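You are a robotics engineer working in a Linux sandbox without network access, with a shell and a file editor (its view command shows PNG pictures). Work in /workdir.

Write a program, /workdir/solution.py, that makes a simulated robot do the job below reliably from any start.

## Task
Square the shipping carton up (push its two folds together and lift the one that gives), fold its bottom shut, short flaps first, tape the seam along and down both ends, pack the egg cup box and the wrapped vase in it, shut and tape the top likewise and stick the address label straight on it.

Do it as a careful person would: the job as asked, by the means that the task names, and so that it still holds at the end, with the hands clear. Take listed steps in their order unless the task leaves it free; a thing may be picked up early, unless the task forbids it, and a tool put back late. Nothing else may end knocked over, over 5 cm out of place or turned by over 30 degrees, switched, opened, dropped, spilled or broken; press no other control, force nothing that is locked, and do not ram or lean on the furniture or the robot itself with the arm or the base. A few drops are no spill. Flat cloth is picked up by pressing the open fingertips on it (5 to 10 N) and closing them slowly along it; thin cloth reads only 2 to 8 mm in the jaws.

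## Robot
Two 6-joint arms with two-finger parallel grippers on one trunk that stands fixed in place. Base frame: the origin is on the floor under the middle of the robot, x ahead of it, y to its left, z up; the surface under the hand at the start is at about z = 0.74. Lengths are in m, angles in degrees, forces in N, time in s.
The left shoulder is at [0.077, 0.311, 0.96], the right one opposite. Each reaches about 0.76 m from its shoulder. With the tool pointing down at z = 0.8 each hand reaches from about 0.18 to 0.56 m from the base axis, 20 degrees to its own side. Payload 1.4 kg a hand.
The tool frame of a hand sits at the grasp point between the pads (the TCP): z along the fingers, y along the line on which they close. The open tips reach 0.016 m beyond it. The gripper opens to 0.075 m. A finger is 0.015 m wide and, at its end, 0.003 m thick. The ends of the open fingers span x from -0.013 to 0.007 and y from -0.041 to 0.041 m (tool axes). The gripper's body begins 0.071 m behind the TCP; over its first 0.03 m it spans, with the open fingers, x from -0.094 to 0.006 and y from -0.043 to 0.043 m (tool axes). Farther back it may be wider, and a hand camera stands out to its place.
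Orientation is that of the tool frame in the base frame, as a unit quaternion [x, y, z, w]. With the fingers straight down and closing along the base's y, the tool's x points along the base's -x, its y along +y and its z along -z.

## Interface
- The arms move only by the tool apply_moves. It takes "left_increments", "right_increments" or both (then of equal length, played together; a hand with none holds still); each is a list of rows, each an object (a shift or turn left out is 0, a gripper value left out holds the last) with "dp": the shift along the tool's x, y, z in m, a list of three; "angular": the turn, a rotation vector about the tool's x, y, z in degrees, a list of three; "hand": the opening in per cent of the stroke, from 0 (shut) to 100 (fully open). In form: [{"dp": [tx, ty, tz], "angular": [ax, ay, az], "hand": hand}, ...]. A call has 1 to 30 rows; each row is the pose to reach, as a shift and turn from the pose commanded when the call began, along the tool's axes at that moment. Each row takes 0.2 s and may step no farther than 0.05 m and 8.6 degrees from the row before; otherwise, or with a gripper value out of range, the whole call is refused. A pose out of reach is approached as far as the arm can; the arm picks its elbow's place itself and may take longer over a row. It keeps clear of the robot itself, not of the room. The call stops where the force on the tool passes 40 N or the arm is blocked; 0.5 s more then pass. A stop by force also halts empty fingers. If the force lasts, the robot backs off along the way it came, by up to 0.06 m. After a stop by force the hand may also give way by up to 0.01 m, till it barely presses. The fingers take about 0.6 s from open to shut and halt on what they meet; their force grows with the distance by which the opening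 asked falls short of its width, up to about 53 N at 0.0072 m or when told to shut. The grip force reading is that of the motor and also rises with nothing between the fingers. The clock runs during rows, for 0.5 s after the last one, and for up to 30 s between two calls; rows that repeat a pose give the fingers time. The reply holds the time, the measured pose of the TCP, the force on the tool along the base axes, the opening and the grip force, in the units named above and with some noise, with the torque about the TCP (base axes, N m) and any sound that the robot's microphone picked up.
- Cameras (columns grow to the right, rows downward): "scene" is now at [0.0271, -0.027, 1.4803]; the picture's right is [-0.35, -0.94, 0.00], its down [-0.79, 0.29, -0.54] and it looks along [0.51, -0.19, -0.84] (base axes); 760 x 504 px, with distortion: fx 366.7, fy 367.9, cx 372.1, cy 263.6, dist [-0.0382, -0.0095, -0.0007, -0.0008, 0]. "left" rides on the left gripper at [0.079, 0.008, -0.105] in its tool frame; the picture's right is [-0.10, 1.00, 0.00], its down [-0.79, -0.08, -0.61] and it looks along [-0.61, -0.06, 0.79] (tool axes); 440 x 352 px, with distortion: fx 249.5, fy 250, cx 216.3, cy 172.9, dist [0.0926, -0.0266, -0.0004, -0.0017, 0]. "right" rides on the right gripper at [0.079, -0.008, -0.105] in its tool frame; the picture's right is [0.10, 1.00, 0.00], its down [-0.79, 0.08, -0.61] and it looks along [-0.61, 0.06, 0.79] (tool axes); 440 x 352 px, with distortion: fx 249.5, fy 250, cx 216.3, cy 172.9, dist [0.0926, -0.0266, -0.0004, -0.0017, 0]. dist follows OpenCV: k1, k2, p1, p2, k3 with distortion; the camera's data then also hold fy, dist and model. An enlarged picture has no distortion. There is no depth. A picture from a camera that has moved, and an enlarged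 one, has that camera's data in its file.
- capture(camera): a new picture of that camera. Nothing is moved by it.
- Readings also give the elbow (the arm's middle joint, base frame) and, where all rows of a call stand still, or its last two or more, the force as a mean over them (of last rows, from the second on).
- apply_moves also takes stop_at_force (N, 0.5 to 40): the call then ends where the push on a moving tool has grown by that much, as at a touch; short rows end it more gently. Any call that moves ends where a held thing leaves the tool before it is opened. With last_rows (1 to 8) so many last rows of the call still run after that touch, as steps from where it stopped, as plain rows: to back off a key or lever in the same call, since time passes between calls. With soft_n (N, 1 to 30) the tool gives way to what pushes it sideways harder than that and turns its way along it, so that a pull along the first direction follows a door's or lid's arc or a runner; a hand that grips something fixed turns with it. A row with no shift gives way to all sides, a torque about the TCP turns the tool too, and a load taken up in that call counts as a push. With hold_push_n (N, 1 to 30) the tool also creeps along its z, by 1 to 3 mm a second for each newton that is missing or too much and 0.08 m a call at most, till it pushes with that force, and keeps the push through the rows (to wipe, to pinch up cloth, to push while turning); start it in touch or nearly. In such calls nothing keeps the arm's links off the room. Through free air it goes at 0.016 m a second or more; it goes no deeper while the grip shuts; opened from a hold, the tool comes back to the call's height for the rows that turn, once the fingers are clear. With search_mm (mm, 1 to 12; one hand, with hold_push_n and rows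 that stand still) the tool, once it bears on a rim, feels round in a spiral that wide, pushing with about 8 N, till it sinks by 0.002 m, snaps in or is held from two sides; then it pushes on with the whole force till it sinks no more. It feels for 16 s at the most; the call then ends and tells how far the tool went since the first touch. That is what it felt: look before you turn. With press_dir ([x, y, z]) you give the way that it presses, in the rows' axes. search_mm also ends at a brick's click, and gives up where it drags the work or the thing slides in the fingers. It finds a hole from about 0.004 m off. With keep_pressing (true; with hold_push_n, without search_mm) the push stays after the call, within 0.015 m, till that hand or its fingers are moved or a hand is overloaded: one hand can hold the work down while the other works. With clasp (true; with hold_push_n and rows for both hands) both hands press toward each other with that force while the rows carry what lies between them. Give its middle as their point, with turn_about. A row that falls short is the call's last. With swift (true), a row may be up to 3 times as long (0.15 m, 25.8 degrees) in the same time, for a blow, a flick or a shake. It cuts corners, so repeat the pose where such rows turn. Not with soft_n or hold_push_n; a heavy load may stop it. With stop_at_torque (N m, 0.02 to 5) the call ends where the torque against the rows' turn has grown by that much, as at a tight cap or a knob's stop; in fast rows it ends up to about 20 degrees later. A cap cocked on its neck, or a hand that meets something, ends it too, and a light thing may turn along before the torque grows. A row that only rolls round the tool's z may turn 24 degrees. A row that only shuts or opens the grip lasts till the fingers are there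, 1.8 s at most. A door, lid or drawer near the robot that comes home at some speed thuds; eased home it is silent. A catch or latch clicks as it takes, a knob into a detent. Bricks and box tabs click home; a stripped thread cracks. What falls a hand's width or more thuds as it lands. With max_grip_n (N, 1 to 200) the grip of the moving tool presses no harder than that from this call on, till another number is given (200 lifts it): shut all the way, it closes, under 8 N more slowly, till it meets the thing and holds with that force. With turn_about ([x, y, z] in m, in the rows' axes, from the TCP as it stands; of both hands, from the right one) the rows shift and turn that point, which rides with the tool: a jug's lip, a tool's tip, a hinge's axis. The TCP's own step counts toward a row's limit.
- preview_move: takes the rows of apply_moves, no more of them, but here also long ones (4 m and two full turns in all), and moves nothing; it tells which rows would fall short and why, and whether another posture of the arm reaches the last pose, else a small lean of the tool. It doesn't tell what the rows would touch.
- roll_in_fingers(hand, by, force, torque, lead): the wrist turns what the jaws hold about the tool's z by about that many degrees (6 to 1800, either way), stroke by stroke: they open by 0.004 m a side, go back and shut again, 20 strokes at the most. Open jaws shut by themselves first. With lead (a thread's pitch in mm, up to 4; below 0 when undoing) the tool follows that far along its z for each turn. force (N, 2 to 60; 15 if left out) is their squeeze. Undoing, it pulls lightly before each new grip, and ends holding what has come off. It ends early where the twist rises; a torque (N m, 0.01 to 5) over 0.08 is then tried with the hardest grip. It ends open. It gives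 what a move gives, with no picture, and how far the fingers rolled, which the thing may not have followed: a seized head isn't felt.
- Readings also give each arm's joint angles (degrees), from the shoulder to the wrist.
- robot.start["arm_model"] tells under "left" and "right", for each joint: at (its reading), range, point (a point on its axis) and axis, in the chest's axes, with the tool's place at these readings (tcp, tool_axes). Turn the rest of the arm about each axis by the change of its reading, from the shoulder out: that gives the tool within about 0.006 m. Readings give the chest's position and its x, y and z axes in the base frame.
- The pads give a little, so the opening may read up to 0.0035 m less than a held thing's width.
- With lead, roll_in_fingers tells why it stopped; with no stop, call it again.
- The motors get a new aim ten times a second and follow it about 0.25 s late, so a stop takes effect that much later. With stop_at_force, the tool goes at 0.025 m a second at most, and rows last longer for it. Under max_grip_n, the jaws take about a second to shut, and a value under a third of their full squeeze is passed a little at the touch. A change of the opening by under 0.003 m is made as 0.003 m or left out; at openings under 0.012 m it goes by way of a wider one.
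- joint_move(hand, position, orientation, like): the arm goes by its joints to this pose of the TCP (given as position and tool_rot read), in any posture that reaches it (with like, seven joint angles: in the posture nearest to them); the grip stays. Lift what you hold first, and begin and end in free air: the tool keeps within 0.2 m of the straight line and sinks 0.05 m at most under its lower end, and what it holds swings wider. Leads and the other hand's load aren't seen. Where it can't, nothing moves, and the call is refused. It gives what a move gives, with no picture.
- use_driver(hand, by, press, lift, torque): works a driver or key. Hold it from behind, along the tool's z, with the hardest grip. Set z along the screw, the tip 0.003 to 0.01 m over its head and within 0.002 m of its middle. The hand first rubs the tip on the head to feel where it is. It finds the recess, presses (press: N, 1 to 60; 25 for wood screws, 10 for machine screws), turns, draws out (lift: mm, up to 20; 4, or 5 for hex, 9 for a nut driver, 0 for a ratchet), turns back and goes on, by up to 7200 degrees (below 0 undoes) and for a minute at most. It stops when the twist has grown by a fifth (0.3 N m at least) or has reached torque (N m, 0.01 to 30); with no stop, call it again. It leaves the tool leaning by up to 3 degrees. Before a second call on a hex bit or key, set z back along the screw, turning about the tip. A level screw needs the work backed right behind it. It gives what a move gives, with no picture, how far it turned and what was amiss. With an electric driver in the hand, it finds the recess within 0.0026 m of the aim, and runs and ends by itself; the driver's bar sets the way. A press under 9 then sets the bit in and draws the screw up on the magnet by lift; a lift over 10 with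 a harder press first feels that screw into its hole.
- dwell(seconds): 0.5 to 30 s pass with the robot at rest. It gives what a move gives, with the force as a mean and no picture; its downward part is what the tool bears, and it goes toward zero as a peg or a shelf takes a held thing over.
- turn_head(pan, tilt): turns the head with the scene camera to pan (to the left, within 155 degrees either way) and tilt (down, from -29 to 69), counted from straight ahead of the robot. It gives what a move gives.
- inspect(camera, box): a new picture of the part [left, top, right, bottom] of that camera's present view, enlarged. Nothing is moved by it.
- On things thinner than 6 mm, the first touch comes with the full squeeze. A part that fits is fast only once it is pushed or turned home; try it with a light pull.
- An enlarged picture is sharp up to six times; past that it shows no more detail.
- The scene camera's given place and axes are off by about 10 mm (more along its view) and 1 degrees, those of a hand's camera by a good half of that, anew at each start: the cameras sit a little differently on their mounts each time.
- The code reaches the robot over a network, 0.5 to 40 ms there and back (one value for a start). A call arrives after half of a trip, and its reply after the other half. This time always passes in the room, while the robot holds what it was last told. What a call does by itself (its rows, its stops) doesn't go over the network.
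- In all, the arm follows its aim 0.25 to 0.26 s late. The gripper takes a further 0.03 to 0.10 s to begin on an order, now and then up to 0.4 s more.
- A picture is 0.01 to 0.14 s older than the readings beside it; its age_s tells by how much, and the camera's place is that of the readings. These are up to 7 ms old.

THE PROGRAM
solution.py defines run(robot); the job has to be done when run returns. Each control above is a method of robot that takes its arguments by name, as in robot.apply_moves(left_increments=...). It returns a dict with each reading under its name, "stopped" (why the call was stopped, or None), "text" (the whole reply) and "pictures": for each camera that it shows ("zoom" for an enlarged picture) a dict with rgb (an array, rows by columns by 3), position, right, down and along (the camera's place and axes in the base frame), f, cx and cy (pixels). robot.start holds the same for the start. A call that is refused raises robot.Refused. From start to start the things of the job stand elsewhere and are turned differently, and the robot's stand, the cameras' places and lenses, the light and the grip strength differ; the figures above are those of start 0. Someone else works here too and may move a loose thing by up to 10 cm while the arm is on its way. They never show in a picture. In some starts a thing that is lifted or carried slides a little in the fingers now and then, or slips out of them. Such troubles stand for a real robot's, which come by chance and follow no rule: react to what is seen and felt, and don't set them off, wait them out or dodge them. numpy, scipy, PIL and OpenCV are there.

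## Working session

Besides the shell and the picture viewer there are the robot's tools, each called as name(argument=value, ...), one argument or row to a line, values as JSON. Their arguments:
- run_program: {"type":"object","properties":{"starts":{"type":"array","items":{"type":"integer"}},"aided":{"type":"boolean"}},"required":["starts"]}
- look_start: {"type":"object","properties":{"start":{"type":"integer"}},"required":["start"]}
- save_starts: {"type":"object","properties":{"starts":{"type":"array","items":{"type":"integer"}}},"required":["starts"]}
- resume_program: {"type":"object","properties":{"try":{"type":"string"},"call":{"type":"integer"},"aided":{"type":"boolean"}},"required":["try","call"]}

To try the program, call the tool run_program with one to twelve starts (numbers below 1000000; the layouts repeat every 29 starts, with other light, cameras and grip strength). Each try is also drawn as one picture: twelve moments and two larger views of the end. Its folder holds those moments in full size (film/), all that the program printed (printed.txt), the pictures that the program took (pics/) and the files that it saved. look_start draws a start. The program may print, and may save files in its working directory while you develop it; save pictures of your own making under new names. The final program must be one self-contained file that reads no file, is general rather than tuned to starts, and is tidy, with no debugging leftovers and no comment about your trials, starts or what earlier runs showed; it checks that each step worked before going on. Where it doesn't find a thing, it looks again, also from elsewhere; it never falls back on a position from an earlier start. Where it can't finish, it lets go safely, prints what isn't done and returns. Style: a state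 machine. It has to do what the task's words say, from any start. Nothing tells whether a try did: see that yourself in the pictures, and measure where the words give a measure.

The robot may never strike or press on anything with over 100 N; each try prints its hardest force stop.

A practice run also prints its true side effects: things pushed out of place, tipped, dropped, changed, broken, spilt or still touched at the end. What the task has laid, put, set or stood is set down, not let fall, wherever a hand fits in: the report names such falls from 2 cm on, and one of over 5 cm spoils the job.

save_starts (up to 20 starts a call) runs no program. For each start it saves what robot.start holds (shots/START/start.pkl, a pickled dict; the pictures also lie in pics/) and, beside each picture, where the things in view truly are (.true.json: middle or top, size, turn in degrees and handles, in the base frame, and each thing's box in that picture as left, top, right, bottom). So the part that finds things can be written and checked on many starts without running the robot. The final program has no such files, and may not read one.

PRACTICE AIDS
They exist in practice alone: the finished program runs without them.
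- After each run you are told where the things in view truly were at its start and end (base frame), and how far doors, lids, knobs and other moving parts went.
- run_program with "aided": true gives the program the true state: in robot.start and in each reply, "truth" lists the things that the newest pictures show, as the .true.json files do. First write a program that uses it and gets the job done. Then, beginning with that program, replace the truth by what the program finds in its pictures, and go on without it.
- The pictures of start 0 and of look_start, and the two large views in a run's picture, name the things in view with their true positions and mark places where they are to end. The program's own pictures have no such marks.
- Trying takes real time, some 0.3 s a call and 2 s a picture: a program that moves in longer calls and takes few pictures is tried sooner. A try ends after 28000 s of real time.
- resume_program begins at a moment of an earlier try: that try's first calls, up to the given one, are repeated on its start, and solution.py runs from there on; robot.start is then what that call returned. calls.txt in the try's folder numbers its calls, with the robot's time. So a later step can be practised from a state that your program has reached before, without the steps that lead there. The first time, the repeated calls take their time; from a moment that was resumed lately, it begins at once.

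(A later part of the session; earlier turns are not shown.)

```bash
cd /workdir; cat dev/src/48_eyes.py
```

```text
# ------------------------------------------------------------------------------ finding things

class Eyes:
    """Takes pictures and finds the things of the job in them."""

    TILT = 57
    PANS = (0, 20, -20)

    def __init__(self, rig):
        self.rig, self.pan, self.backdrop = rig, None, None
        self.lenses = {name: (shot["f"], shot["cx"], shot["cy"], *shot["rgb"].shape[1::-1])
                       for name, shot in rig.robot.start["pictures"].items()}
        self.mounts, self.greys = {name: np.zeros(6) for name in self.lenses}, {}

    def picture(self, arm=None, box=None):
        camera = arm.name if arm else "scene"
        box = box or [0, 0, *self.lenses[camera][3:]]
        shot = self.rig.call("inspect", camera=camera, box=box)["pictures"]["zoom"]
        if camera not in self.greys:
            self.greys[camera] = table_grey(shot["rgb"])
        picture = Picture(shot, self.greys[camera], arm)
        picture.place(self.mounts[camera])
        if not arm:
            picture.hide(link for arm in self.rig.arms for link in arm.links())
        return picture

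    def overview(self, pan=0):
        if pan != self.pan:
            self.rig.call("turn_head", pan=pan, tilt=self.TILT)
        picture = self.picture()
        self.pan, self.head = pan, picture.given
        return picture

    def look(self, point, size):
        """An enlarged picture from the head, `size` wide at the point."""
        f, cx, cy, width, height = self.lenses["scene"]
        x, y, z = (point - self.head[0]) @ self.head[1]
        half = min(size * f / z / width, 1) * np.array([width, height]) / 2
        middle = np.clip([cx + f * x / z, cy + f * y / z], half, [width, height] - half)
        return self.picture(box=[int(value) for value in (*(middle - half), *(middle + half))])

    def search(self, name, guesses, measure):
        """Try the guesses that an overview gives, turning the head if none of them holds."""
        for pan in self.PANS:
            for guess in itertools.islice(guesses(self.overview(pan)), 3):
                found = measure(guess)
                if found:
                    if pan:
                        self.overview()
                    return found
        self.overview()
        raise Trouble(f"the {name} is not to be seen")

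    @staticmethod
    def patches(picture, mask, high, length, width):
        """The patches on the table that are of about this size, the likeliest first."""
        def misfit(blob):
            return abs(np.log(max(blob.length, 1e-3) / length)) + abs(np.log(max(blob.width, 1e-3) / width))

        return sorted((blob for blob in picture.blobs(mask, TABLE + high)
                       if 0.1 < blob.centre[0] < 1 and abs(blob.centre[1]) < 0.8 and misfit(blob) < 1),
                      key=misfit)

    # The carton

    def card(self, picture):
        score = picture.coloured(BROWN)
        if self.backdrop and not picture.arm:
            score[picture.borrow(*self.backdrop)] = 0
        return score

    def note_backdrop(self, flat):
        """Remember what else is brown, so that it is not taken for the carton."""
        picture = self.overview()
        other = (picture.coloured(BROWN) > 0) > cv2.dilate(picture.outline(flat.shape()), disc(4))
        self.backdrop = picture.matrix, cv2.dilate(other.astype(np.uint8), disc(3))

    def measure_tube(self, guess, free=True):
        picture = self.look(guess.centre + 0.04 * Z, 0.7)
        score, fits = self.card(picture), []
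        for angle in (guess.angle, 2, 45, 85) if free else (guess.angle,):
            fits.append(picture.fit(score, lambda *values: Tube(*values).shape(),
                                    (*guess.point[:2], guess.yaw, angle), (0.03, 0.03, 10, 15 if free else 0.1)))
        fit = max(fits, key=lambda fit: fit.fill - fit.spill)
        if fit.fill < 0.9 or fit.spill > 0.15:
            return None
        tube = Tube(*fit.values)
        return tube if free else self.right_way_round(picture, tube)

    @staticmethod
    def right_way_round(picture, flat):
        """The slits between the flaps of a flat carton show which fold is which."""
        def slit(along):
            across = np.r_[np.linspace(-0.11, -0.065, 12), np.linspace(0.065, 0.11, 12)]
            values = picture.sample(picture.value, np.array(
                [[flat.at(along + step, side, 0.011) for side in across]
                 for step in np.linspace(-0.01, 0.01, 21)]))
            return np.mean(1 - values.min(0) / np.median(values, axis=0))

        if slit(SHORT) > slit(LONG):
            return flat
        return Tube(*flat.at(LONG + SHORT)[:2], wrap(flat.yaw + 180))

    def find_flat(self):
        def guesses(picture):
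            for blob in self.patches(picture, self.card(picture) > 0, 0.007, 0.345, 0.25):
                yield Tube(*(blob.centre - 0.17 * heading(blob.yaw))[:2], blob.yaw)

        return self.search("flat carton", guesses, lambda guess: self.measure_tube(guess, free=False))

    def find_tube(self, guess):
        """The lying carton, however far it is open."""
        def guesses(picture):
            for blob in self.patches(picture, self.card(picture) > 0, 0.05, 0.33, 0.3):
                yield Tube(*(guess.point + blob.centre - guess.centre)[:2], guess.yaw, guess.angle)

        return self.measure_tube(guess) or self.search("carton", guesses, self.measure_tube)

    def measure_box(self, guess):
        def box(x, y, yaw, skew, *flaps):
            return Box(x, y, yaw, guess.high, skew, flaps)

        picture = self.look(guess.at(up=0.11), 0.62)
        score = self.card(picture)
        fit = picture.fit(score, lambda *values: box(*values, guess.skew, *guess.flaps).shape(),
                          (*guess.point[:2], guess.yaw), (0.03, 0.03, 15))
        fit = picture.fit(score, lambda *values: box(*values).shape(),
                          (*fit.values, guess.skew, *guess.flaps), (0.006, 0.006, 4, 3, 14, 14, 14, 14))
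        return box(*fit.values) if fit.fill > 0.85 and fit.spill < 0.15 else None

    def find_box(self, guess):
        def guesses(picture):
            for blob in self.patches(picture, self.card(picture) > 0, guess.high / 2, 0.26, 0.22)[:1]:
                for turn in (0, 45, -45):
                    yield Box(*blob.centre[:2], guess.yaw + turn, guess.high, guess.skew, guess.flaps)

        return self.measure_box(guess) or self.search("standing carton", guesses, self.measure_box)

    # The wares, the label and the tape gun

    @staticmethod
    def wrapping(picture, ware):
        score = picture.coloured(ware.colour)
        if ware == VASE:
            score[picture.coloured(BROWN) > -0.5] = 0
        return score

    def item_guesses(self, picture, ware):
        mask = cv2.morphologyEx((self.wrapping(picture, ware) > 0).astype(np.uint8), cv2.MORPH_OPEN, disc(2))
        if ware == VASE:
            reach = 0.028 * picture.scale(picture.on_plane(np.array(picture.shape[::-1]) / 2, TABLE))
            band = (picture.coloured(BROWN) > -0.5) & (cv2.dilate(mask, disc(reach)) > 0)
            mask = cv2.morphologyEx(mask | band, cv2.MORPH_CLOSE, disc(2))
        for blob in self.patches(picture, mask, 0.025, ware.size[0] + 0.01, ware.size[1] + 0.015):
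            yield Item(ware, *blob.centre[:2], blob.yaw)

    def measure_item(self, guess, picture=None):
        ware = guess.ware
        picture = picture or self.look(guess.centre, 0.35)
        score = self.wrapping(picture, ware)
        fit = max((picture.fit(score, lambda *values: Item(ware, *values).shape(),
                               (*guess.point[:2], guess.yaw + turn), (0.015, 0.015, 20), prior=3)
                   for turn in (0, 60, -60)), key=lambda fit: fit.fill - fit.spill)
        return Item(ware, *fit.values) if fit.fill > 0.72 and fit.spill < 0.2 else None

    def find_item(self, ware):
        return self.search(ware.name, lambda picture: self.item_guesses(picture, ware), self.measure_item)

    def item_under(self, arm, guess):
        """The item as the camera of a hand above it sees it, or None."""
        picture = self.picture(arm)
        for guess in itertools.chain([guess], self.item_guesses(picture, guess.ware)):
            found = self.measure_item(guess, picture)
            if found:
                return found
        return None

    def mouth_shade(self, box):
        picture = self.look(box.at(up=0.08), 0.4)
        mouth = picture.outline([cuboid(box.at(up=0.18), rot(Z, box.yaw), (LONG - 0.02, SHORT - 0.02, 0))]) > 0
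        return np.percentile(picture.value[mouth], (10, 30, 50, 90))

    def shows_inside(self, ware, box):
        """Whether this ware is seen in the shade of the open carton."""
        picture = self.look(box.at(up=0.08), 0.4)
        mouth = picture.outline([cuboid(box.at(up=box.high + FLAP), rot(Z, box.yaw), (LONG, SHORT, 0))])
        shaded = picture.coloured(ware.colour._replace(value=0.25)) > 0
        area = (mouth * shaded).sum() / picture.scale(box.at(up=0.05)) ** 2
        return area > 0.07 * ware.size[0] * ware.size[1]

    @staticmethod
    def paper(picture, point):
        score = np.maximum(picture.white(), picture.coloured(RED))
        return cv2.morphologyEx(score, cv2.MORPH_CLOSE, disc(0.007 * picture.scale(point)))

    def measure_label(self, guess, picture=None):
        picture, high = picture or self.look(guess.centre, 0.3), guess.centre[2] - TABLE
        fit = picture.fit(self.paper(picture, guess.centre), lambda *values: Label(*values, high).shape(),
                          (*guess.point[:2], guess.yaw), (0.015, 0.015, 10), prior=3)
        if fit.fill < 0.88 or fit.spill > 0.2:
            return None
        label = Label(*fit.values, high)
        near, far = picture.sample(picture.coloured(RED), np.array(
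            [[label.at(along, across, high) for across in np.linspace(-0.032, 0.032, 17)]
             for along in (-0.05, 0.05)])).mean(1)
        return label if far > near else Label(*label.point[:2], wrap(label.yaw + 180), high)

    def find_label(self):
        def guesses(picture):
            mask = self.paper(picture, np.array([0.45, 0, TABLE])) > 0
            for blob in self.patches(picture, mask, Label.ON_FEEDER, Label.LENGTH, Label.WIDTH):
                yield Label(*blob.centre[:2], blob.yaw)

        return self.search("label", guesses, self.measure_label)

    def measure_gun(self, guess, picture=None):
        picture = picture or self.look(guess.at(0.05, 0, 0.04), 0.5)
        fit = picture.fit(picture.coloured(RED), lambda *values: Gun(*values).shape(),
                          (*guess.point[:2], guess.yaw), (0.015, 0.015, 8), prior=3)
        return Gun(*fit.values) if fit.fill > 0.8 and fit.spill < 0.25 else None

    def find_gun(self):
        def guesses(picture):
            score = picture.coloured(RED)
            for hub in self.patches(picture, score > 0, Gun.MIDDLE + 0.025, 0.076, 0.076):
                yield max((Gun(*hub.centre[:2], yaw) for yaw in range(-180, 180, 6)),
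                          key=lambda gun: (score * picture.outline(gun.shape())).sum())

        return self.search("tape gun", guesses, self.measure_gun)

    def gun_in_hand(self, arm, guess):
        """How the hand holds the tape gun, or None if it is not seen there."""
        picture = self.look(arm.at(guess.origin / 2), 0.45)
        fit = picture.fit(picture.coloured(RED), lambda *values: HeldGun(*values).shape(arm),
                          guess.values, (0.015, 0.005, 6), prior=10)
        return HeldGun(*fit.values) if fit.fill > 0.4 and fit.spill < 0.25 else None


class Calibration:
    """Works out how the cameras sit on their mounts and how far the arms are off their readings.

    It uses the rim of the flat carton as all three cameras see it, and the shut fingertips.
    """

    SPREADS = np.r_[0.01, 0.01, 0.015, 1, 1, 1, 0.03, 0.03, 5,
                    np.tile([0.005, 0.005, 0.007, 0.6, 0.6, 0.6,
                             0.2, 0.3, 0.5, 3, 2, 2.5, 0.003, 0.003, 0.0015], 2)]
    # Points on the rim of the upper face (along, across, up), and the way out from each.
    RIM, OUT = np.array(
        [[(along, side * 0.123, 0.0074 + min(along, SHORT) * sin(2)), side * Y]
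         for side in (-1, 1) for along in np.linspace(0.02, 0.32, 10)]
        + [[(0.17 + side * (0.172 if abs(across) < 0.05 else 0.168), across, 0.01 + side * 0.0025), side * X]
           for side in (-1, 1) for across in (-0.11, -0.09, -0.07, -0.03, 0, 0.03, 0.07, 0.09, 0.11)]
    ).transpose(1, 0, 2)

    def __init__(self, eyes, flat):
        self.eyes, self.guess, self.views, self.rims, self.tips = eyes, flat, [], [], []

    def add_carton(self, picture):
        card = self.eyes.card(picture)
        face = (card > 0) & (picture.outline(self.guess.shape()) > 0)
        if face.any():
            lit = ramp(10 * picture.value / np.median(picture.value[face]) - 7.5)
            self.views.append((picture, np.where(picture.hidden, 0, np.minimum(card, lit))))

    def add_tip(self, picture, arm):
        offset = finger_offset(picture, arm)
        if offset is not None:
            self.tips.append((picture, arm, arm.reading, picture.project(arm.at(TIP)) + offset))

    def trace(self, picture, score, reach):
        """Which points of the rim show within this reach of their place, and at which pixels."""
        axes, steps = rot(Z, self.flat.yaw), np.arange(-reach, reach, 0.0005)
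        lines = self.flat.point + (self.RIM[:, None] + steps[:, None] * self.OUT[:, None]) @ axes.T
        found = {}
        for index, profile in enumerate(picture.sample(score, lines)):
            edge = np.argmax(np.cumsum(profile))
            if (12 <= edge < len(steps) - 12 and profile[edge - 12:edge - 5].min() > 0.5
                    and profile[edge + 6:edge + 13].max() < -0.5):
                found[index] = picture.project(lines[index, edge:edge + 2].mean(0))
        return picture, list(found), np.reshape(list(found.values()), (-1, 2))

    def apply(self, steps):
        """Set these errors, and give how far the sightings are then off, in millimetres."""
        values, mounts = steps * self.SPREADS, self.eyes.mounts
        mounts["scene"] = values[:6]
        for arm, own in zip(self.eyes.rig.arms, values[9:].reshape(2, -1)):
            mounts[arm.name] = own[:6]
            arm.calibrate(own[6:12], own[12:])
        for picture in {sighting[0] for sighting in self.views + self.tips}:
            picture.place(mounts[picture.arm.name if picture.arm else "scene"])
        self.flat = Tube(*(values[6:9] + (*self.guess.point[:2], self.guess.yaw)))
        misses = [[]]
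        for picture, indices, pixels in self.rims:
            seen = picture.on_plane(pixels, TABLE + self.RIM[indices, 2:]) - self.flat.point
            misses.append(((seen @ rot(Z, self.flat.yaw) - self.RIM[indices]) * self.OUT[indices]).sum(1))
        for picture, arm, reading, pixel in self.tips:
            position, axes = arm.true_pose(reading)
            tip = position + axes @ TIP
            misses.append((picture.project(tip) - pixel) / picture.scale(tip))
        return 1000 * np.concatenate(misses)

    def solve(self):
        """Apply the errors that fit best; False, with none applied, if the sightings disagree."""
        def residuals(steps):
            misses = self.apply(steps)
            return np.r_[misses / (1 + (misses / 2) ** 2) ** 0.3, steps]

        steps = none = np.zeros(len(self.SPREADS))
        self.apply(steps)
        for reach in (0.06, 0.02, 0.012):
            self.rims = [self.trace(picture, score, reach) for picture, score in self.views]
            steps = least_squares(residuals, steps, diff_step=1e-4, ftol=1e-4).x
            misses = np.abs(self.apply(steps))
        good = (sum(len(indices) > 12 for _, indices, _ in self.rims) >= 3 and len(self.tips) >= 4
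                and np.percentile(misses, 80) < 3)
        if not good:
            self.apply(none)
        return good
```

```bash
cd /workdir; cat dev/src/80_label.py dev/src/90_job.py
```

```text
# ---------------------------------------------------------------------------- skills: the label

PINCH = 0.014
FIRST_CREASE = np.array([0, 0, 0.016 - PINCH + Label.STRIP])


def under_label(width, roll, deep=PINCH):
    """The point of the lower finger on which the label's edge lies."""
    return np.array([0, -width / 2 * np.sign(roll), 0.016 - deep])


def raised(far_end, place, angle):
    """Where the crease beside the fingers is, with the label's far end down and the rest raised."""
    return far_end - 2 * Label.STRIP * (cos(angle) * place.ex - sin(angle) * Z)


def holds_label(arm):
    return 0.00015 < arm.width < 0.003


def peel_label(rig, eyes, label):
    """Lift the label's overhanging end with one finger, pinch it and peel the rest off the feeder.

    Tells which way the hand is rolled, and how far off the label's middle line it pinches.
    """
    arm = rig.right
    crease = label.centre - Label.STRIP / 2 * label.ex

    def edge(angle, back=0.0, up=0.0, width=0.042):
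        point = crease - Label.STRIP * (cos(angle) * label.ex - sin(angle) * Z) - back * label.ex + up * Z
        return {arm: Goal(point, aim(label.yaw, pitch, roll), width, at=under_label(width, roll))}

    def room(pitch, roll):
        return min(arm.room(label.centre - 0.07 * label.ex + up * Z, aim(label.yaw, pitch, roll)) for up in (0, 0.09))

    pitch, roll = max(itertools.product((40, 45, 50, 55), (90, -90)),
                      key=lambda pose: min(room(*pose), 12) - abs(pose[0] - 43) / 5 - pose[1] / 900)
    rig.fly(edge(0, 0, 0.09))
    seen = eyes.measure_label(label, eyes.picture(arm))
    if not seen or not seen.near(label, 0.02, 8):
        raise Trouble("the label is no longer there")
    rig.move(edge(0, 0.022, 0.02))
    rig.settle(arm)
    rig.track(edge(0, 0.02, -0.005), edge(0, 0, -0.005), speed=0.04)
    rig.settle(arm, within=0.002)
    rig.track(*[edge(pitch * part) for part in (0.33, 0.66, 0.9)], speed=0.03)
    rig.move(*[edge(pitch * 0.9, width=width) for width in (0.03, 0.02, 0.01, 0)], speed=0.02, max_grip_n=20)
    rig.wait(1)
    aside = (arm.at(TIP) - seen.point) @ label.ey
    far_end = label.centre + (Label.LENGTH / 2 + 0.004) * label.ex
    rig.move(*[{arm: Goal(raised(far_end, label, angle), at=FIRST_CREASE)} for angle in (15, 30, 45)], speed=0.04)
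    rig.go(arm, arm.aimed() + 0.06 * Z, speed=0.08)
    if not holds_label(arm):
        raise Trouble("the label is not between the fingers")
    return roll, aside


def lay_label(rig, place, roll, aside):
    """Lay the label down from its far end on, pin it with the left hand and let go of it."""
    left, right = rig.arms
    far_end = place.centre + Label.LENGTH / 2 * place.ex + aside * place.ey

    def lowered(angle, up=0.0):
        return {right: Goal(raised(far_end, place, angle) + up * Z, aim(place.yaw, 35, roll), at=FIRST_CREASE)}

    rig.move(lowered(45, 0.06), by_joints=True)
    rig.track(lowered(45, 0.012), speed=0.06)
    rig.settle(right, within=0.002)
    rig.track(lowered(45), lowered(30, -0.002), lowered(15, -0.004), lowered(0, -0.003), speed=0.03)
    press_on(rig, place, 0.035)
    tip = right.aimed(TIP)
    rig.move(*[{right: Goal(tip, width=width, at=under_label(width, roll, 0))} for width in (0.008, 0.016, 0.024)],
             speed=0.03, max_grip_n=200)
    rig.go(right, right.aimed() - 0.035 * place.ex + 0.005 * Z, speed=0.03)
    rig.go(right, right.aimed() - 0.02 * place.ex + 0.08 * Z)
    rig.rest(right)
    let_up(rig)
    rig.rest(left)


def press_on(rig, label, along):
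    """Press the left fingertips on the label, this far from its middle."""
    arm, point = rig.left, label.centre + along * label.ex
    rig.fly({arm: Goal(point + 0.03 * Z, aim(label.yaw - 55, 55), 0, at=TIP)})
    rig.settle(arm, within=0.005)
    rig.move({arm: Goal(point, at=TIP)}, {arm: Goal(point, push=-6 * Z, at=TIP)}, speed=0.04)


def let_up(rig):
    arm = rig.left
    rig.move({arm: Goal(at=TIP)}, {arm: Goal(arm.aimed() + 0.035 * Z)})


# ----------------------------------------------------------------------------- the state machine

class State(enum.Enum):
    SURVEY = "find the things"
    CLEAR = "move the wares out of the way"
    DRAW_IN = "draw the flat carton into place"
    OPEN_UP = "push the carton open"
    SQUARE = "square the carton"
    STAND_UP = "stand the carton up"
    FOLD_SHORT = "fold the short flaps"
    FOLD_LONG = "fold the long flaps"
    TAKE_GUN = "take the tape gun"
    SET_GUN = "set the tape gun on the carton"
    TAPE_UP = "tape up the far end"
    TAPE_ALONG = "tape along the seam"
    TAPE_OVER = "tape over the near edge"
    TAPE_DOWN = "tape down the near end"
    CHECK_TAPE = "check the taped seam"
    LAY_GUN = "lay the tape gun down"
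    TURN_OVER = "turn the carton over"
    FETCH = "pick up a ware"
    PACK = "pack a ware"
    TAKE_LABEL = "take the label"
    STICK_LABEL = "lay the label on the carton"
    RUB_LABEL = "press the label down"
    TIDY = "put the tape gun back"
    DONE = "finish"


class Step(enum.Enum):
    SQUARE = "squaring the carton up"
    BOTTOM = "shutting and taping its bottom"
    PACK = "packing the wares"
    TOP = "shutting and taping its top"
    LABEL = "sticking the label on straight"
    TIDY = "putting the tape gun back"


class Job:
    """One method for each state: it looks, acts, checks the outcome and names the next state.

    The states from FOLD_SHORT to LAY_GUN are run twice, for the bottom and for the top.
    """

    VISITS = 7
    TIED_BY_TAPE = (State.TAPE_UP, State.TAPE_ALONG, State.TAPE_OVER, State.TAPE_DOWN)
    AFTER_TROUBLE = {State.OPEN_UP: State.SQUARE, **dict.fromkeys(TIED_BY_TAPE, State.TAKE_GUN)}
    PARKING = ((0.31, 0.58, 40), (0.42, 0.49, 40))

    def __init__(self, robot):
        self.rig = Rig(robot)
        self.eyes = Eyes(self.rig)
        self.state, self.visits, self.bottom_up = State.SURVEY, collections.Counter(), True
        self.to_do, self.parked, self.unpacked = list(Step), {}, []
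        self.tube = self.box = self.grasp = self.taping = self.label_grip = None
        self.gun = self.gun_home = self.held = self.feeder_edge = self.trouble = None

    def tries(self):
        return self.visits[self.state, self.bottom_up]

    def step(self):
        self.visits[self.state, self.bottom_up] += 1
        try:
            self.state, self.trouble = getattr(self, self.state.name.lower())(), None
        except Trouble as trouble:
            self.trouble = trouble
            print(f"Trouble while trying to {self.state.value}: {trouble}.")
            for _ in range(3):
                with contextlib.suppress(Trouble):
                    self.recover()
                    break

    def recover(self):
        """Get ready to try the state again; while tape ties the gun to the carton, stay on it."""
        self.rig.ease()
        if self.state in self.TIED_BY_TAPE and self.rig.right.weight:
            self.taping.hold_again()
            return
        self.state = self.AFTER_TROUBLE.get(self.state, self.state)
        self.rig.withdraw()

    def give_up(self):
        """Lay down what the hands carry and bring them clear."""
        rig = self.rig
        print(f"Could not {self.state.value}.")
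        with contextlib.suppress(Trouble):
            if self.state in self.TIED_BY_TAPE:
                self.taping.lift_off()
            if rig.right.weight:
                self.lay_gun()
        with contextlib.suppress(Trouble):
            if rig.left.weight:
                set_down(rig, self.grasp, self.parking_for(self.grasp.ware))
        with contextlib.suppress(Trouble):
            rig.ease()
            rig.withdraw()

    # Making room and squaring up

    def survey(self):
        rig, eyes = self.rig, self.eyes
        rig.aside()
        if not calibrate(rig, eyes, eyes.find_flat()) and self.tries() < 2:
            return State.SURVEY
        rig.aside()
        self.tube = eyes.find_flat()
        eyes.note_backdrop(self.tube)
        self.gun_home = eyes.find_gun()
        self.feeder_edge = eyes.find_label().feeder_corners()[:, 1].max()
        return State.CLEAR

    def parking_for(self, ware):
        return Item(ware, *self.PARKING[[*self.parked, ware].index(ware)])

    def pick_up(self, item):
        """Lift the item; if it lies too awkwardly for that, only slide it nearer and say no."""
        self.grasp = take_hold(self.rig, self.eyes, item)
        if self.grasp.firm:
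            lift(self.rig, self.grasp)
        else:
            draw_nearer(self.rig)
        return self.grasp.firm

    def clear(self):
        rig, eyes = self.rig, self.eyes
        if not rig.left.weight:
            items = [seek(rig, eyes, ware) for ware in (EGG_BOX, VASE) if ware not in self.parked]
            if not self.pick_up(min(items, key=lambda item: norm(item.point - rig.left.base))):
                return State.CLEAR
        place = self.parking_for(self.grasp.ware)
        set_down(rig, self.grasp, place)
        seen = eyes.item_under(rig.left, place)
        if not seen or norm(seen.point - place.point) > 0.03:
            raise Trouble(f"the {place.ware.name} is not where it was laid")
        self.parked[place.ware] = seen
        if len(self.parked) < 2:
            return State.CLEAR
        rig.rest()
        return State.DRAW_IN

    def draw_in(self):
        to = np.array([0.42, max(0.08, self.feeder_edge + 0.26), TABLE])
        for _ in range(8):
            self.tube = flat = self.eyes.find_flat()
            turn, far = wrap(-90 - flat.yaw), norm(to - flat.centre)
            if abs(turn) < 4 and far < 0.015:
                return State.OPEN_UP
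            drag_flat(self.rig, flat, to, 0 if far > 0.04 and abs(turn) > 25 else np.clip(turn, -45, 45))
        return State.DRAW_IN

    def open_up(self):
        flat = self.tube
        self.tube = Tube(*flat.at(-0.014)[:2], flat.yaw, 55)
        pop_open(self.rig, flat, (0.0095, 0.008, 0.011)[(self.tries() - 1) % 3])
        return State.SQUARE

    def square(self):
        rig, eyes = self.rig, self.eyes
        self.tube = eyes.find_tube(self.tube)
        if self.tube.angle > 80:
            return State.STAND_UP
        if self.tube.angle < 25:
            return State.DRAW_IN
        to = Tube(self.tube.point[0], max(0.125, self.feeder_edge + 0.29), -90, self.tube.angle)
        if self.tube.point[1] > to.point[1] + 0.03:
            shove(rig, self.tube, to)
            self.tube = eyes.find_tube(to)
        set_square(rig, self.tube, 25)
        self.tube = Tube(*self.tube.at(-0.012)[:2], self.tube.yaw, 88)
        return State.SQUARE

    def stand_up(self):
        rig, eyes = self.rig, self.eyes
        self.box = Box(0.4, 0, -90, Box.ON_FLAPS, self.tube.angle - 90)
        if self.tries() == 1 or not eyes.measure_box(self.box):
            self.tube = eyes.find_tube(self.tube)
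            stand_up(rig, self.tube, self.box)
        self.box = eyes.find_box(self.box)
        self.to_do.remove(Step.SQUARE)
        return State.FOLD_SHORT

    # Shutting and taping

    def bring(self, place, slide, *more):
        """Slide the standing carton to this place, unless it is there."""
        for _ in range(3):
            self.box = self.eyes.find_box(self.box)
            if self.box.near(place, 0.018, 5):
                return
            before, self.box = self.box, self.box.changed(place)
            slide(self.rig, before, place, *more)
        self.box = self.eyes.find_box(self.box)

    def fold_short(self):
        self.bring(Placed(0.412, 0.005, -90), swivel)
        reached = fold_short_flaps(self.rig, self.box, 15)
        self.box = self.box.changed(flaps=(90, 90, 0, 0))
        return State.FOLD_LONG if reached > 125 else State.FOLD_SHORT

    def fold_long(self):
        place = Placed(0.445, -0.005, -24)
        if self.box.flaps[3] < 25:
            self.bring(place, swivel)
        else:
            self.bring(place, swing, 3)
        self.box = self.box.changed(flaps=(90, 90, 30, 30))
        short = fold_long_flaps(self.rig, self.box, 10)
        self.box = self.eyes.find_box(self.box.changed(flaps=(90, 90, 53, 53)))
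        return State.TAKE_GUN if short < 0.02 and min(self.box.flaps[2:]) > 35 else State.FOLD_LONG

    def look_at_gun(self):
        """Find the lying gun; where someone else has moved it, its home moves along."""
        self.rig.aside(self.rig.right)
        before, self.gun, home = self.gun, self.eyes.find_gun(), self.gun_home
        if isinstance(self.trouble, GunMoved):
            self.gun_home = Gun(*(home.point + self.gun.point - before.point)[:2],
                                home.yaw + self.gun.yaw - before.yaw)
        self.rig.rest(self.rig.right)

    def take_gun(self):
        rig = self.rig
        if not rig.right.weight:
            self.look_at_gun()
            tilt = handle_tilt(rig.right, self.gun)
            if not tilt:
                drag_gun(rig, self.eyes, self.gun, *pull_within_reach(rig.right, self.gun))
                return State.TAKE_GUN
            self.held = HeldGun()
            lift_gun(rig, self.eyes, self.gun, tilt)
        return State.SET_GUN

    def set_gun(self):
        rig, eyes = self.rig, self.eyes
        if not rig.right.weight:
            return State.TAKE_GUN
        self.box = eyes.find_box(self.box)
        self.taping = Taping(rig, self.box, self.held)
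        self.taping.approach()
        self.held = self.taping.held = eyes.gun_in_hand(rig.right, self.held) or self.held
        self.taping.find_the_end()
        return State.TAPE_UP

    def tape_up(self):
        self.taping.up_the_end()
        return State.TAPE_ALONG

    def tape_along(self):
        self.taping.along_the_seam()
        return State.TAPE_OVER

    def tape_over(self):
        self.taping.over_the_edge()
        return State.TAPE_DOWN

    def tape_down(self):
        self.taping.down_the_end()
        return State.CHECK_TAPE

    def check_tape(self):
        if self.taping.holding:
            self.taping.lift_off()
        self.box = self.eyes.find_box(self.box.changed(flaps=(90, 90, 75, 75)))
        if min(self.box.flaps[2:]) < 72 or not self.taping.whole:
            return State.SET_GUN
        self.box = self.box.changed(flaps=(90, 90, 90, 90))
        self.to_do.remove(Step.BOTTOM if self.bottom_up else Step.TOP)
        return State.LAY_GUN

    def lay_gun(self):
        arm = self.rig.right
        if arm.weight:
            self.held = self.eyes.gun_in_hand(arm, self.held) or self.held
            way = unit((arm.base - self.gun.point) * (1, 1, 0))
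            places = [] if self.bottom_up else [self.gun.toward(self.gun_home, part / 5) for part in range(5, 0, -1)]
            places += [Gun(*(self.gun.point + far * way)[:2], self.gun.yaw) for far in np.arange(0, 0.1, 0.01)]
            place = next((place for place in places if laying_tilt(arm, self.held, place)), places[-1])
            lay_gun(self.rig, self.held, place, laying_tilt(arm, self.held, place) or 46)
        return State.TURN_OVER if self.bottom_up else State.TAKE_LABEL

    # Packing and finishing

    def turn_over(self):
        self.bring(Placed(0.43, 0.14, 20), swing, 3)
        turn_over(self.rig, self.box)
        self.box = Box(*self.box.point[:2], self.box.yaw, Box.ON_BOTTOM)
        self.bottom_up = False
        return State.FETCH

    def fetch(self):
        rig, eyes = self.rig, self.eyes
        rig.rest(rig.left)
        self.box = eyes.find_box(self.box)
        self.unpacked = [ware for ware in self.parked if not eyes.shows_inside(ware, self.box)]
        if not self.unpacked:
            self.to_do.remove(Step.PACK)
            return State.FOLD_SHORT
        ware = self.unpacked[-1]
        item, self.parked[ware] = self.parked[ware] or seek(rig, eyes, ware), None
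        return State.PACK if self.pick_up(item) else State.FETCH

    def pack(self):
        if self.rig.left.weight:
            self.box = self.eyes.find_box(self.box)
            lay_in(self.rig, self.grasp, self.box, -1 if len(self.unpacked) > 1 else 1)
        return State.FETCH

    def take_label(self):
        rig, eyes = self.rig, self.eyes
        self.bring(Placed(0.45, 0.02, 22), swing, 4.5)
        rig.aside(rig.right)
        label = eyes.find_label()
        rig.rest(rig.right)
        if norm(label.point - self.box.point) < 0.15:
            return State.RUB_LABEL
        self.label_grip = peel_label(rig, eyes, label)
        return State.STICK_LABEL

    def label_place(self):
        return Label(*self.box.at(0, -0.017)[:2], self.box.yaw, self.box.high + 0.001)

    def stick_label(self):
        if holds_label(self.rig.right):
            lay_label(self.rig, self.label_place(), *self.label_grip)
        return State.RUB_LABEL

    def rub_label(self):
        rig, eyes = self.rig, self.eyes
        self.box = eyes.find_box(self.box)
        label = eyes.measure_label(self.label_place())
        if not label:
            return State.TAKE_LABEL
        for along in (0.04, 0, -0.04):
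            press_on(rig, label, along)
            let_up(rig)
        rig.rest(rig.left)
        if abs(wrap(label.yaw - self.box.yaw, 180)) < 8:
            self.to_do.remove(Step.LABEL)
        return State.TIDY

    def tidy(self):
        self.look_at_gun()
        gun, home = self.gun, self.gun_home
        if norm(gun.centre - home.centre) < 0.03 and abs(wrap(gun.yaw - home.yaw)) < 20:
            self.to_do.remove(Step.TIDY)
            return State.DONE
        drag_gun(self.rig, self.eyes, gun, home.point - gun.point, wrap(home.yaw - gun.yaw))
        return State.TIDY


def run(robot):
    job = Job(robot)
    while job.state is not State.DONE and job.tries() < Job.VISITS:
        job.step()
    if job.state is not State.DONE:
        job.give_up()
    print(f"Not done: {', '.join(step.value for step in job.to_do)}." if job.to_do else "The job is done.")
```

```bash
cd /workdir; cat dev/src/50_wares.py dev/src/55_square.py
```

```text
# ------------------------------------------------------------------------- skills: calibrating

def calibrate(rig, eyes, flat):
    """Show the flat carton to each camera and the fingertips to the head; True if all agrees."""
    sightings = Calibration(eyes, flat)
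    sightings.add_carton(eyes.look(flat.centre, 0.65))
    for arm in rig.arms:
        for turn in (25, -35):
            yaw = yaw_of(flat.centre - arm.base) + turn * arm.side
            views = [Goal(at_height(flat.centre - back * heading(yaw), 0.99),
                          aim(yaw, atan2(0.35, back + 0.08) + 24), 0)
                     for back in (0.2, 0.26, 0.14, 0.32, 0.08, 0.38, 0.02)]
            rig.fly({arm: arm.first_in_reach(views)})
            picture = eyes.picture(arm)
            sightings.add_carton(picture)
            sightings.add_tip(picture, arm)
        rig.rest(arm)
    for spots in ([(0.45, 0.13, 0.97), (0.45, -0.11, 0.97)], [(0.36, 0.14, 0.86), (0.34, -0.07, 0.87)],
                  [(0.57, 0.14, 0.86), (0.56, -0.06, 0.87)], [(0.42, 0.48, 0.86), (0.52, -0.3, 0.95)]):
        rig.fly({arm: Goal(spot, aim(yaw_of(spot - arm.base) - 45 * arm.side, 20, 90 * arm.side), at=TIP)
                 for arm, spot in zip(rig.arms, spots)})
        for arm in rig.arms:
            sightings.add_tip(eyes.look(arm.at(TIP), 0.2), arm)
    agreed = sightings.solve()
    rig.wait(0.5)
    for arm in rig.arms:
        arm.stay()
    rig.rest()
    return agreed


# ------------------------------------------------------------------------------ skills: the wares

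class Grasp:
    """A grip across a ware: `along` from its middle, leaning back along it and tilted across it."""

    def __init__(self, ware, lean, tilt, along):
        self.ware, self.lean, self.tilt, self.along = ware, lean, tilt, along
        self.loose, self.firm = ware.size[1] + 0.014, abs(tilt) <= 20

    def goal(self, centre, yaw, up=0.0, width=None, tilt=None, down=0):
        """The hand's goal for the ware at this place; the lower fingertip keeps off the table."""
        tilt = self.tilt if tilt is None else tilt
        lowest = 0.005 + ((width or self.loose) / 2 + 0.003) * abs(sin(tilt)) + 0.007 * sin(self.lean)
        up += max(-0.008, lowest - self.ware.size[2] / 2)
        return Goal(centre + self.along * heading(yaw) + up * Z,
                    rot(heading(yaw), tilt) @ aim(yaw, 90 - self.lean), width, -down * Z, TIP)


def plan_grasp(arm, item):
    """The most upright grasp of the item that the arm reaches, and the yaw of the hand."""
    choices = itertools.product(range(0, 46, 5), range(-44, 45, 4), (0, -0.02, 0.02))
    for choice in sorted(choices, key=lambda choice: choice[0] + 3 * abs(choice[1]) + 700 * abs(choice[2])):
        grasp = Grasp(item.ware, *choice)
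        for yaw in sorted((item.yaw, item.yaw + 180), key=lambda yaw: abs(wrap(yaw))):
            goals = grasp.goal(item.centre, yaw), hover(grasp.goal(item.centre, yaw))
            if all(arm.room(goal.point, goal.axes, TIP) >= 4 for goal in goals):
                return grasp, yaw
    raise Trouble(f"the {item.ware.name} is out of reach")


def hover(goal):
    return Goal(goal.point + goal.axes @ (0.02, 0, -0.11), goal.axes, OPEN, at=TIP)


def seek(rig, eyes, ware):
    """Find a ware with the head's camera, or else with that of the left hand."""
    arm = rig.left
    rig.aside(arm)
    try:
        return eyes.find_item(ware)
    except Trouble:
        for spot in np.array([(0.27, 0.6, 1), (0.42, 0.47, 1), (0.45, 0.27, 1), (0.38, 0.05, 1)]):
            rig.fly({arm: Goal(spot, aim(yaw_of(spot - arm.base), 70), OPEN)})
            seen = eyes.item_under(arm, Item(ware, *spot[:2], 0))
            if seen:
                return seen
        raise


def take_hold(rig, eyes, item):
    """Close the left hand on the item, after checking from above it that it still lies there."""
    arm = rig.left
    rig.relax()
    for _ in range(4):
        grasp, yaw = plan_grasp(arm, item)
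        rig.fly({arm: hover(grasp.goal(item.centre, yaw))})
        rig.settle(arm)
        seen = eyes.item_under(arm, item)
        if not seen:
            raise Trouble(f"the {item.ware.name} is no longer there")
        if norm(seen.point - item.point) < 0.015 and abs(wrap(seen.yaw - yaw, 180)) < 6:
            break
        item = seen
    else:
        raise Trouble(f"the {item.ware.name} keeps moving")
    centre = (item.centre + seen.centre) / 2
    above = grasp.goal(centre, yaw, width=OPEN)
    above.point = above.point - 0.045 * above.axes[:, 2]
    rig.move({arm: above}, speed=0.1)
    rig.settle(arm)
    rig.track({arm: grasp.goal(centre, yaw, width=OPEN)}, speed=0.05)
    if arm.lag() @ arm.axes[:, 2] > 0.015:
        raise Trouble(f"the fingers landed on the {item.ware.name}")
    rig.move({arm: grasp.goal(centre, yaw, width=grasp.loose)})
    rig.settle(arm)
    rig.jaws(arm, 0, force=20 if grasp.firm else 6)
    check_held(arm, item.ware)
    return grasp


def lift(rig, grasp):
    arm = rig.left
    arm.carry(1)
    rig.go(arm, arm.aimed() + 0.07 * Z - 0.04 * arm.wanted[1][:, 2], speed=0.1)
    check_held(arm, grasp.ware)


def draw_nearer(rig):
    """Slide what the left hand holds toward its shoulder and let go of it."""
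    arm = rig.left
    way = unit((arm.base - arm.position) * (1, 1, 0))
    rig.track(*[{arm: Goal(arm.aimed() + far * way, push=0.7 * way - Z)} for far in (0.03, 0.06, 0.09)],
              speed=0.05, bearing=True)
    rig.jaws(arm, OPEN)
    rig.relax()
    rig.move({arm: hover(Goal(arm.aimed(TIP), arm.wanted[1]))}, speed=0.1)


def check_held(arm, ware):
    if not ware.size[2] - 0.008 < arm.width < OPEN - 0.004:
        raise Trouble(f"the {ware.name} is not in the hand")


def set_down(rig, grasp, place):
    """Lay the held ware on the table as `place` lies."""
    arm = rig.left

    def over(up, **more):
        return {arm: grasp.goal(place.centre, place.yaw, up, tilt=grasp.tilt / 2, **more)}

    rig.fly(over(0.09))
    check_held(arm, grasp.ware)
    rig.track(over(0.025), speed=0.1)
    arm.carry()
    rig.track(over(0, down=1), speed=0.04)
    rig.jaws(arm, OPEN)
    rig.move({arm: hover(over(0)[arm])}, speed=0.1)


def lay_in(rig, grasp, box, side):
    """Lay the held ware on the carton's floor, along the long wall on this side.

    The hand comes upright on the way down: only so does it fit between the short flaps.
    """
    arm, (_, width, high) = rig.left, grasp.ware.size

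    def over(up, forward=0):
        part = np.clip((0.2 - up) / 0.12, 0, 1)
        across = side * part * (0.06 - width / 2 - 0.15 * max(up - 0.025, 0))
        return {arm: Goal(box.at(0, across, 0.019 + high / 2 + up),
                          rot(box.ex, 11 * side * part) @ aim(box.yaw, 74 + 18 * part + forward))}

    rig.fly({arm: Goal([0.38, 0.38, 1.0], aim(box.yaw, 74))}, over(0.215))
    rig.settle(arm)
    check_held(arm, grasp.ware)
    for up in (0.14, 0.08, 0.05, 0.025, 0):
        rig.track(over(up), speed=0.08 if up > 0.06 else 0.04)
        if arm.lag()[2] < -0.012:
            break
    if arm.position[2] > TABLE + 0.1:
        raise Trouble(f"the {grasp.ware.name} does not go down into the carton")
    arm.carry()
    rig.move({arm: Goal(arm.aimed() - 0.004 * side * box.ey, width=arm.width + 0.011)}, max_grip_n=200)
    for forward in (0, 5, 8):
        rig.move(over(0.05, forward), speed=0.05)
        if arm.lag()[2] < 0.009:
            break
        rig.move(over(up, forward), speed=0.05)
    rig.move(over(0.08), over(0.14), over(0.19), speed=0.1)


# ---------------------------------------------------------------------------- skills: squaring up

def drag_flat(rig, flat, to, turn):
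    """Press two fingertips on the flat carton, slide its middle to `to` and turn it by `turn`."""
    def spot(arm, part):
        return flat.centre + part * (to - flat.centre) + 0.085 * arm.side * heading(90 + turn * (part - 0.5))

    def tips(part, up=0.0, press=0, pull=0.0):
        return {arm: Goal(spot(arm, part) + (0.011 + up) * Z, aim(yaw_of(spot(arm, 0.5) - arm.base), 62), 0,
                          press * (pull * unit(spot(arm, part + 0.1) - spot(arm, part)) - Z), TIP)
                for arm in rig.arms}

    rig.fly(tips(0, 0.06))
    rig.move(tips(0, 0.02))
    rig.settle(*rig.arms)
    rig.move(tips(0), tips(0, 0, 7), speed=0.04)
    strokes = int(np.ceil(max(norm(to - flat.centre) / 0.04, abs(turn) / 15)))
    rig.track(*[tips(part, 0, 7, 0.35) for part in np.linspace(0, 1, strokes + 1)[1:]],
              tips(1, 0, 7, 0.2), speed=0.06, bearing=True)
    rig.relax()
    rig.move(tips(1), tips(1, 0.06), speed=0.08)
    rig.rest()


def upper_fold(low_fold, tube, angle):
    """Where the fold that gives is at this opening, given the one that stays on the table."""
    return low_fold + (LONG + 0.002 + 0.142 * cos(angle)) * tube.ex + (0.002 + 0.142 * sin(angle)) * Z


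def diagonal(tube, angle, torque):
    """The push on the upper fold, toward the lower one, that opens the tube with this torque."""
    way = -unit(upper_fold(0, tube, angle))
    return way * torque / (SHORT * norm(np.cross(cos(angle) * tube.ex + sin(angle) * Z, way)))


def pop_open(rig, flat, hinge):
    """Push the two folds together, lift the one that gives, and bend the tube past square.

    The flat tube buckles only if each fold is touched at its hinge; that of the fold that gives is
    taken to be `hinge` high.  One right finger stands on the table and the other parts from it, up
    a slope that meets the fold at that height.
    """
    left, right = rig.arms
    heel, width = np.array([0, 0.003, 0.016]), 0.012

    def edge(side):
        return np.array([0, side * (width / 2 + 0.0035), 0.016])

    def stop(point, pitch=54, push=(0, 0, 0)):
        return Goal(point, frame(cos(pitch) * flat.ex - sin(pitch) * Z, x=-flat.ey), 0, push, heel)

    def pusher(point, lean=16, angle=0, push=(0, 0, 0), side=-1):
        return Goal(point, rot(flat.ey, lean) @ aim(flat.yaw + 90, 87 - angle / 4), width, push, edge(side))

    def squeeze(angle, lean, push):
        backing = -0.9 * push * (1, 1, 0) - 8 * Z
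        return {left: stop(low - 0.002 * flat.ex, np.interp(angle, (40, 95), (54, 33)), backing),
                right: pusher(upper_fold(low, flat, angle), lean, angle, push, 1)}

    def pressing(angle, lean, force):
        return squeeze(angle, lean, -force * unit(upper_fold(0, flat, angle)))

    def span():
        return norm(right.at(edge(1)) - left.at(heel))

    low, foot = flat.at(-0.011), flat.at(LONG + SHORT + 0.026)
    rig.fly({left: stop(low + 0.06 * Z), right: pusher(foot + 0.08 * Z)})
    rig.move({left: stop(low + 0.02 * Z), right: pusher(foot + 0.02 * Z)})
    rig.settle(left, right)
    rig.move({left: stop(low), right: pusher(foot)},
             {left: stop(low, push=-8 * Z), right: pusher(foot, push=-4 * Z)}, speed=0.03)
    foot, low = right.at(edge(-1)), flat.at((left.at(heel) - flat.point) @ flat.ex)
    gap = (foot - low) @ flat.ex - LONG - SHORT - 0.005
    lean, width = atan2(hinge, gap), np.hypot(hinge, gap) - 0.003
    rig.move({right: pusher(foot, lean, push=-4 * Z)})
    rig.move(pressing(3, lean, 5), pressing(12, 20, 6), speed=0.04)
    if span() > LONG + SHORT - 0.015:
        rig.move(pressing(25, 27, 7), pressing(25, 27, 23), speed=0.05, turn=15)
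        rig.move(pressing(31, 24, 17), pressing(38, 20, 12), pressing(48, 16, 9), speed=0.04)
    if span() < LONG + SHORT - 0.02 and right.position[2] > TABLE + 0.09:
        rig.track(*[squeeze(angle, 22 - angle / 7, diagonal(flat, angle, 0.42)) for angle in range(58, 110, 10)],
                  speed=0.08, bearing=True)
        rig.relax()
        rig.move(*[squeeze(angle, 10, diagonal(flat, angle, torque))
                   for angle, torque in ((90, 0.25), (75, 0.12), (60, 0))], speed=0.08)
    else:
        rig.move(pressing(20, 16, 5), pressing(7, 16, 4), pressing(7, 16, 0), speed=0.05)
    rig.move({left: Goal(left.aimed() - 0.04 * flat.ex + 0.03 * Z),
              right: Goal(right.aimed() + 0.02 * flat.ex + 0.03 * Z)}, speed=0.06)
    rig.move({left: Goal(left.aimed() + 0.08 * Z, rot(flat.ey, 15) @ left.wanted[1]),
              right: Goal(right.aimed() + 0.015 * flat.ex + 0.04 * Z)})
    rig.rest()


def shove(rig, tube, to):
    """Push the lying tube along with the open fingers on its lower fold till it lies as `to` does."""
    arm = rig.left

    def fingers(place, along, up=0.012):
        return {arm: Goal(place.at(along, 0, up), aim(place.yaw, 60, 180), OPEN, at=TIP)}

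    rig.fly(fingers(tube, -0.05, 0.1))
    rig.move(fingers(tube, -0.02))
    rig.settle(arm)
    rig.track(*[fingers(tube.toward(to, part), 0.003) for part in (0, 0.15, 0.4, 0.7, 1)], speed=0.07)
    rig.move(fingers(to, -0.05, 0.06))
    rig.rest(arm)


def set_square(rig, tube, hold):
    """Fold the tube over as far as it goes and hold it there, so that it springs back to square."""
    left, right = rig.arms
    edge, low = np.array([-0.003, 0.003, 0.016]), tube.at(-0.012)

    def stop(back=0.0, up=0.0, down=0):
        return Goal(low - back * tube.ex + up * Z, rot(tube.ey, -58) @ aim(tube.yaw + 90, 62), 0, -down * Z, edge)

    def fork(angle, effort=1.0, off=0.0):
        """The open fingers astride the upper fold; they part as it widens."""
        inward = -cos(angle / 2) * tube.ex - sin(angle / 2) * Z
        steep = min(88, 42 + 1.5 * (angle - 100))
        way = -unit(upper_fold(0, tube, angle)) if angle < 100 else -cos(steep) * tube.ex - sin(steep) * Z
        torque = effort * min(0.45, 0.009 * max(angle - tube.angle, 0) + 0.05)
        push = way * torque / (SHORT * norm(np.cross(cos(angle) * tube.ex + sin(angle) * Z, way)))
        return Goal(upper_fold(low, tube, angle) + (0.025 * cos(angle / 2) - off) * inward,
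                    rot(tube.ey, 90 - angle / 2) @ aim(tube.yaw + 90, 78), 0.05 * sin(angle / 2), push, TIP)

    before = fork(tube.angle, 0, 0.07)
    rig.fly({left: stop(0.03, 0.06), right: Goal(before.point + 0.05 * Z, before.axes, before.width, at=TIP)})
    rig.move({left: stop(0.003, 0.015), right: before})
    rig.settle(left, right)
    rig.move({left: stop()}, {left: stop(down=8)}, speed=0.03)
    rig.move({right: fork(tube.angle)}, speed=0.05)
    rig.move(*[{right: fork(angle)} for angle in np.linspace(tube.angle, 118, 8)[1:]], speed=0.06)
    rig.move({right: fork(126), left: stop(0.002, 0.004)}, {right: fork(132), left: stop(0.07, 0.01)},
             {right: fork(137), left: stop(0.13, 0.03)}, speed=0.1)
    rig.go(right, push=-20 * Z - 1.5 * tube.ex, at=TIP)
    rig.wait(hold)
    rig.move(*[{right: fork(angle, effort)} for angle, effort in ((132, 0.6), (120, 0.3), (105, 0))],
             {right: fork(95, 0, 0.07)}, speed=0.08)
    rig.rest()


def stand_up(rig, tube, to):
    """Pinch the upper bottom flap and tip the tube onto its top flaps, to stand as `to` does."""
    arm = rig.right
    start = tube.at(LONG / 2 + SHORT * cos(tube.angle) + 0.018, -0.105)
    end = to.at(0.018, SHORT / 2 + 0.001)

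    def tipped(angle, bend, up=0.0):
        turn = wrap(to.yaw - tube.yaw) * angle / 90
        point = start + (end - start) * angle / 90 + (0.269 * sin(32.1 + angle) + up) * Z
        return Goal(point, rot(-heading(tube.yaw + turn), angle + bend) @ aim(tube.yaw + turn + 135, 0, -90))

    pinch = tipped(0, 22, 0.006)
    rig.fly({arm: Goal(pinch.point - 0.06 * tube.ey + 0.06 * tube.ex + 0.058 * Z,
                       rot(-tube.ex, 12) @ pinch.axes, 0.045)})
    rig.go(arm, pinch.point - 0.045 * tube.ey + 0.03 * tube.ex + 0.013 * Z, rot(-tube.ex, 8) @ pinch.axes)
    rig.settle(arm)
    rig.move({arm: pinch}, speed=0.06)
    rig.settle(arm)
    rig.jaws(arm, 0, force=25)
    check_pinched(arm)
    arm.carry(0.6)
    rig.move(*[{arm: tipped(angle, max(12, 22 - angle / 3))} for angle in (10, 20, 30, 45, 60, 75, 90)],
             speed=0.08, turn=25)
    arm.carry()
    rig.move({arm: tipped(90, 0, -0.003)}, speed=0.04)
    rig.jaws(arm, 0.038)
    rig.go(arm, arm.aimed() - 0.07 * arm.wanted[1][:, 2])
    rig.rest(arm)


def check_pinched(arm):
    if not 0.0008 < arm.width < 0.012:
        raise Trouble(f"the {arm.name} fingers missed the flap")
```

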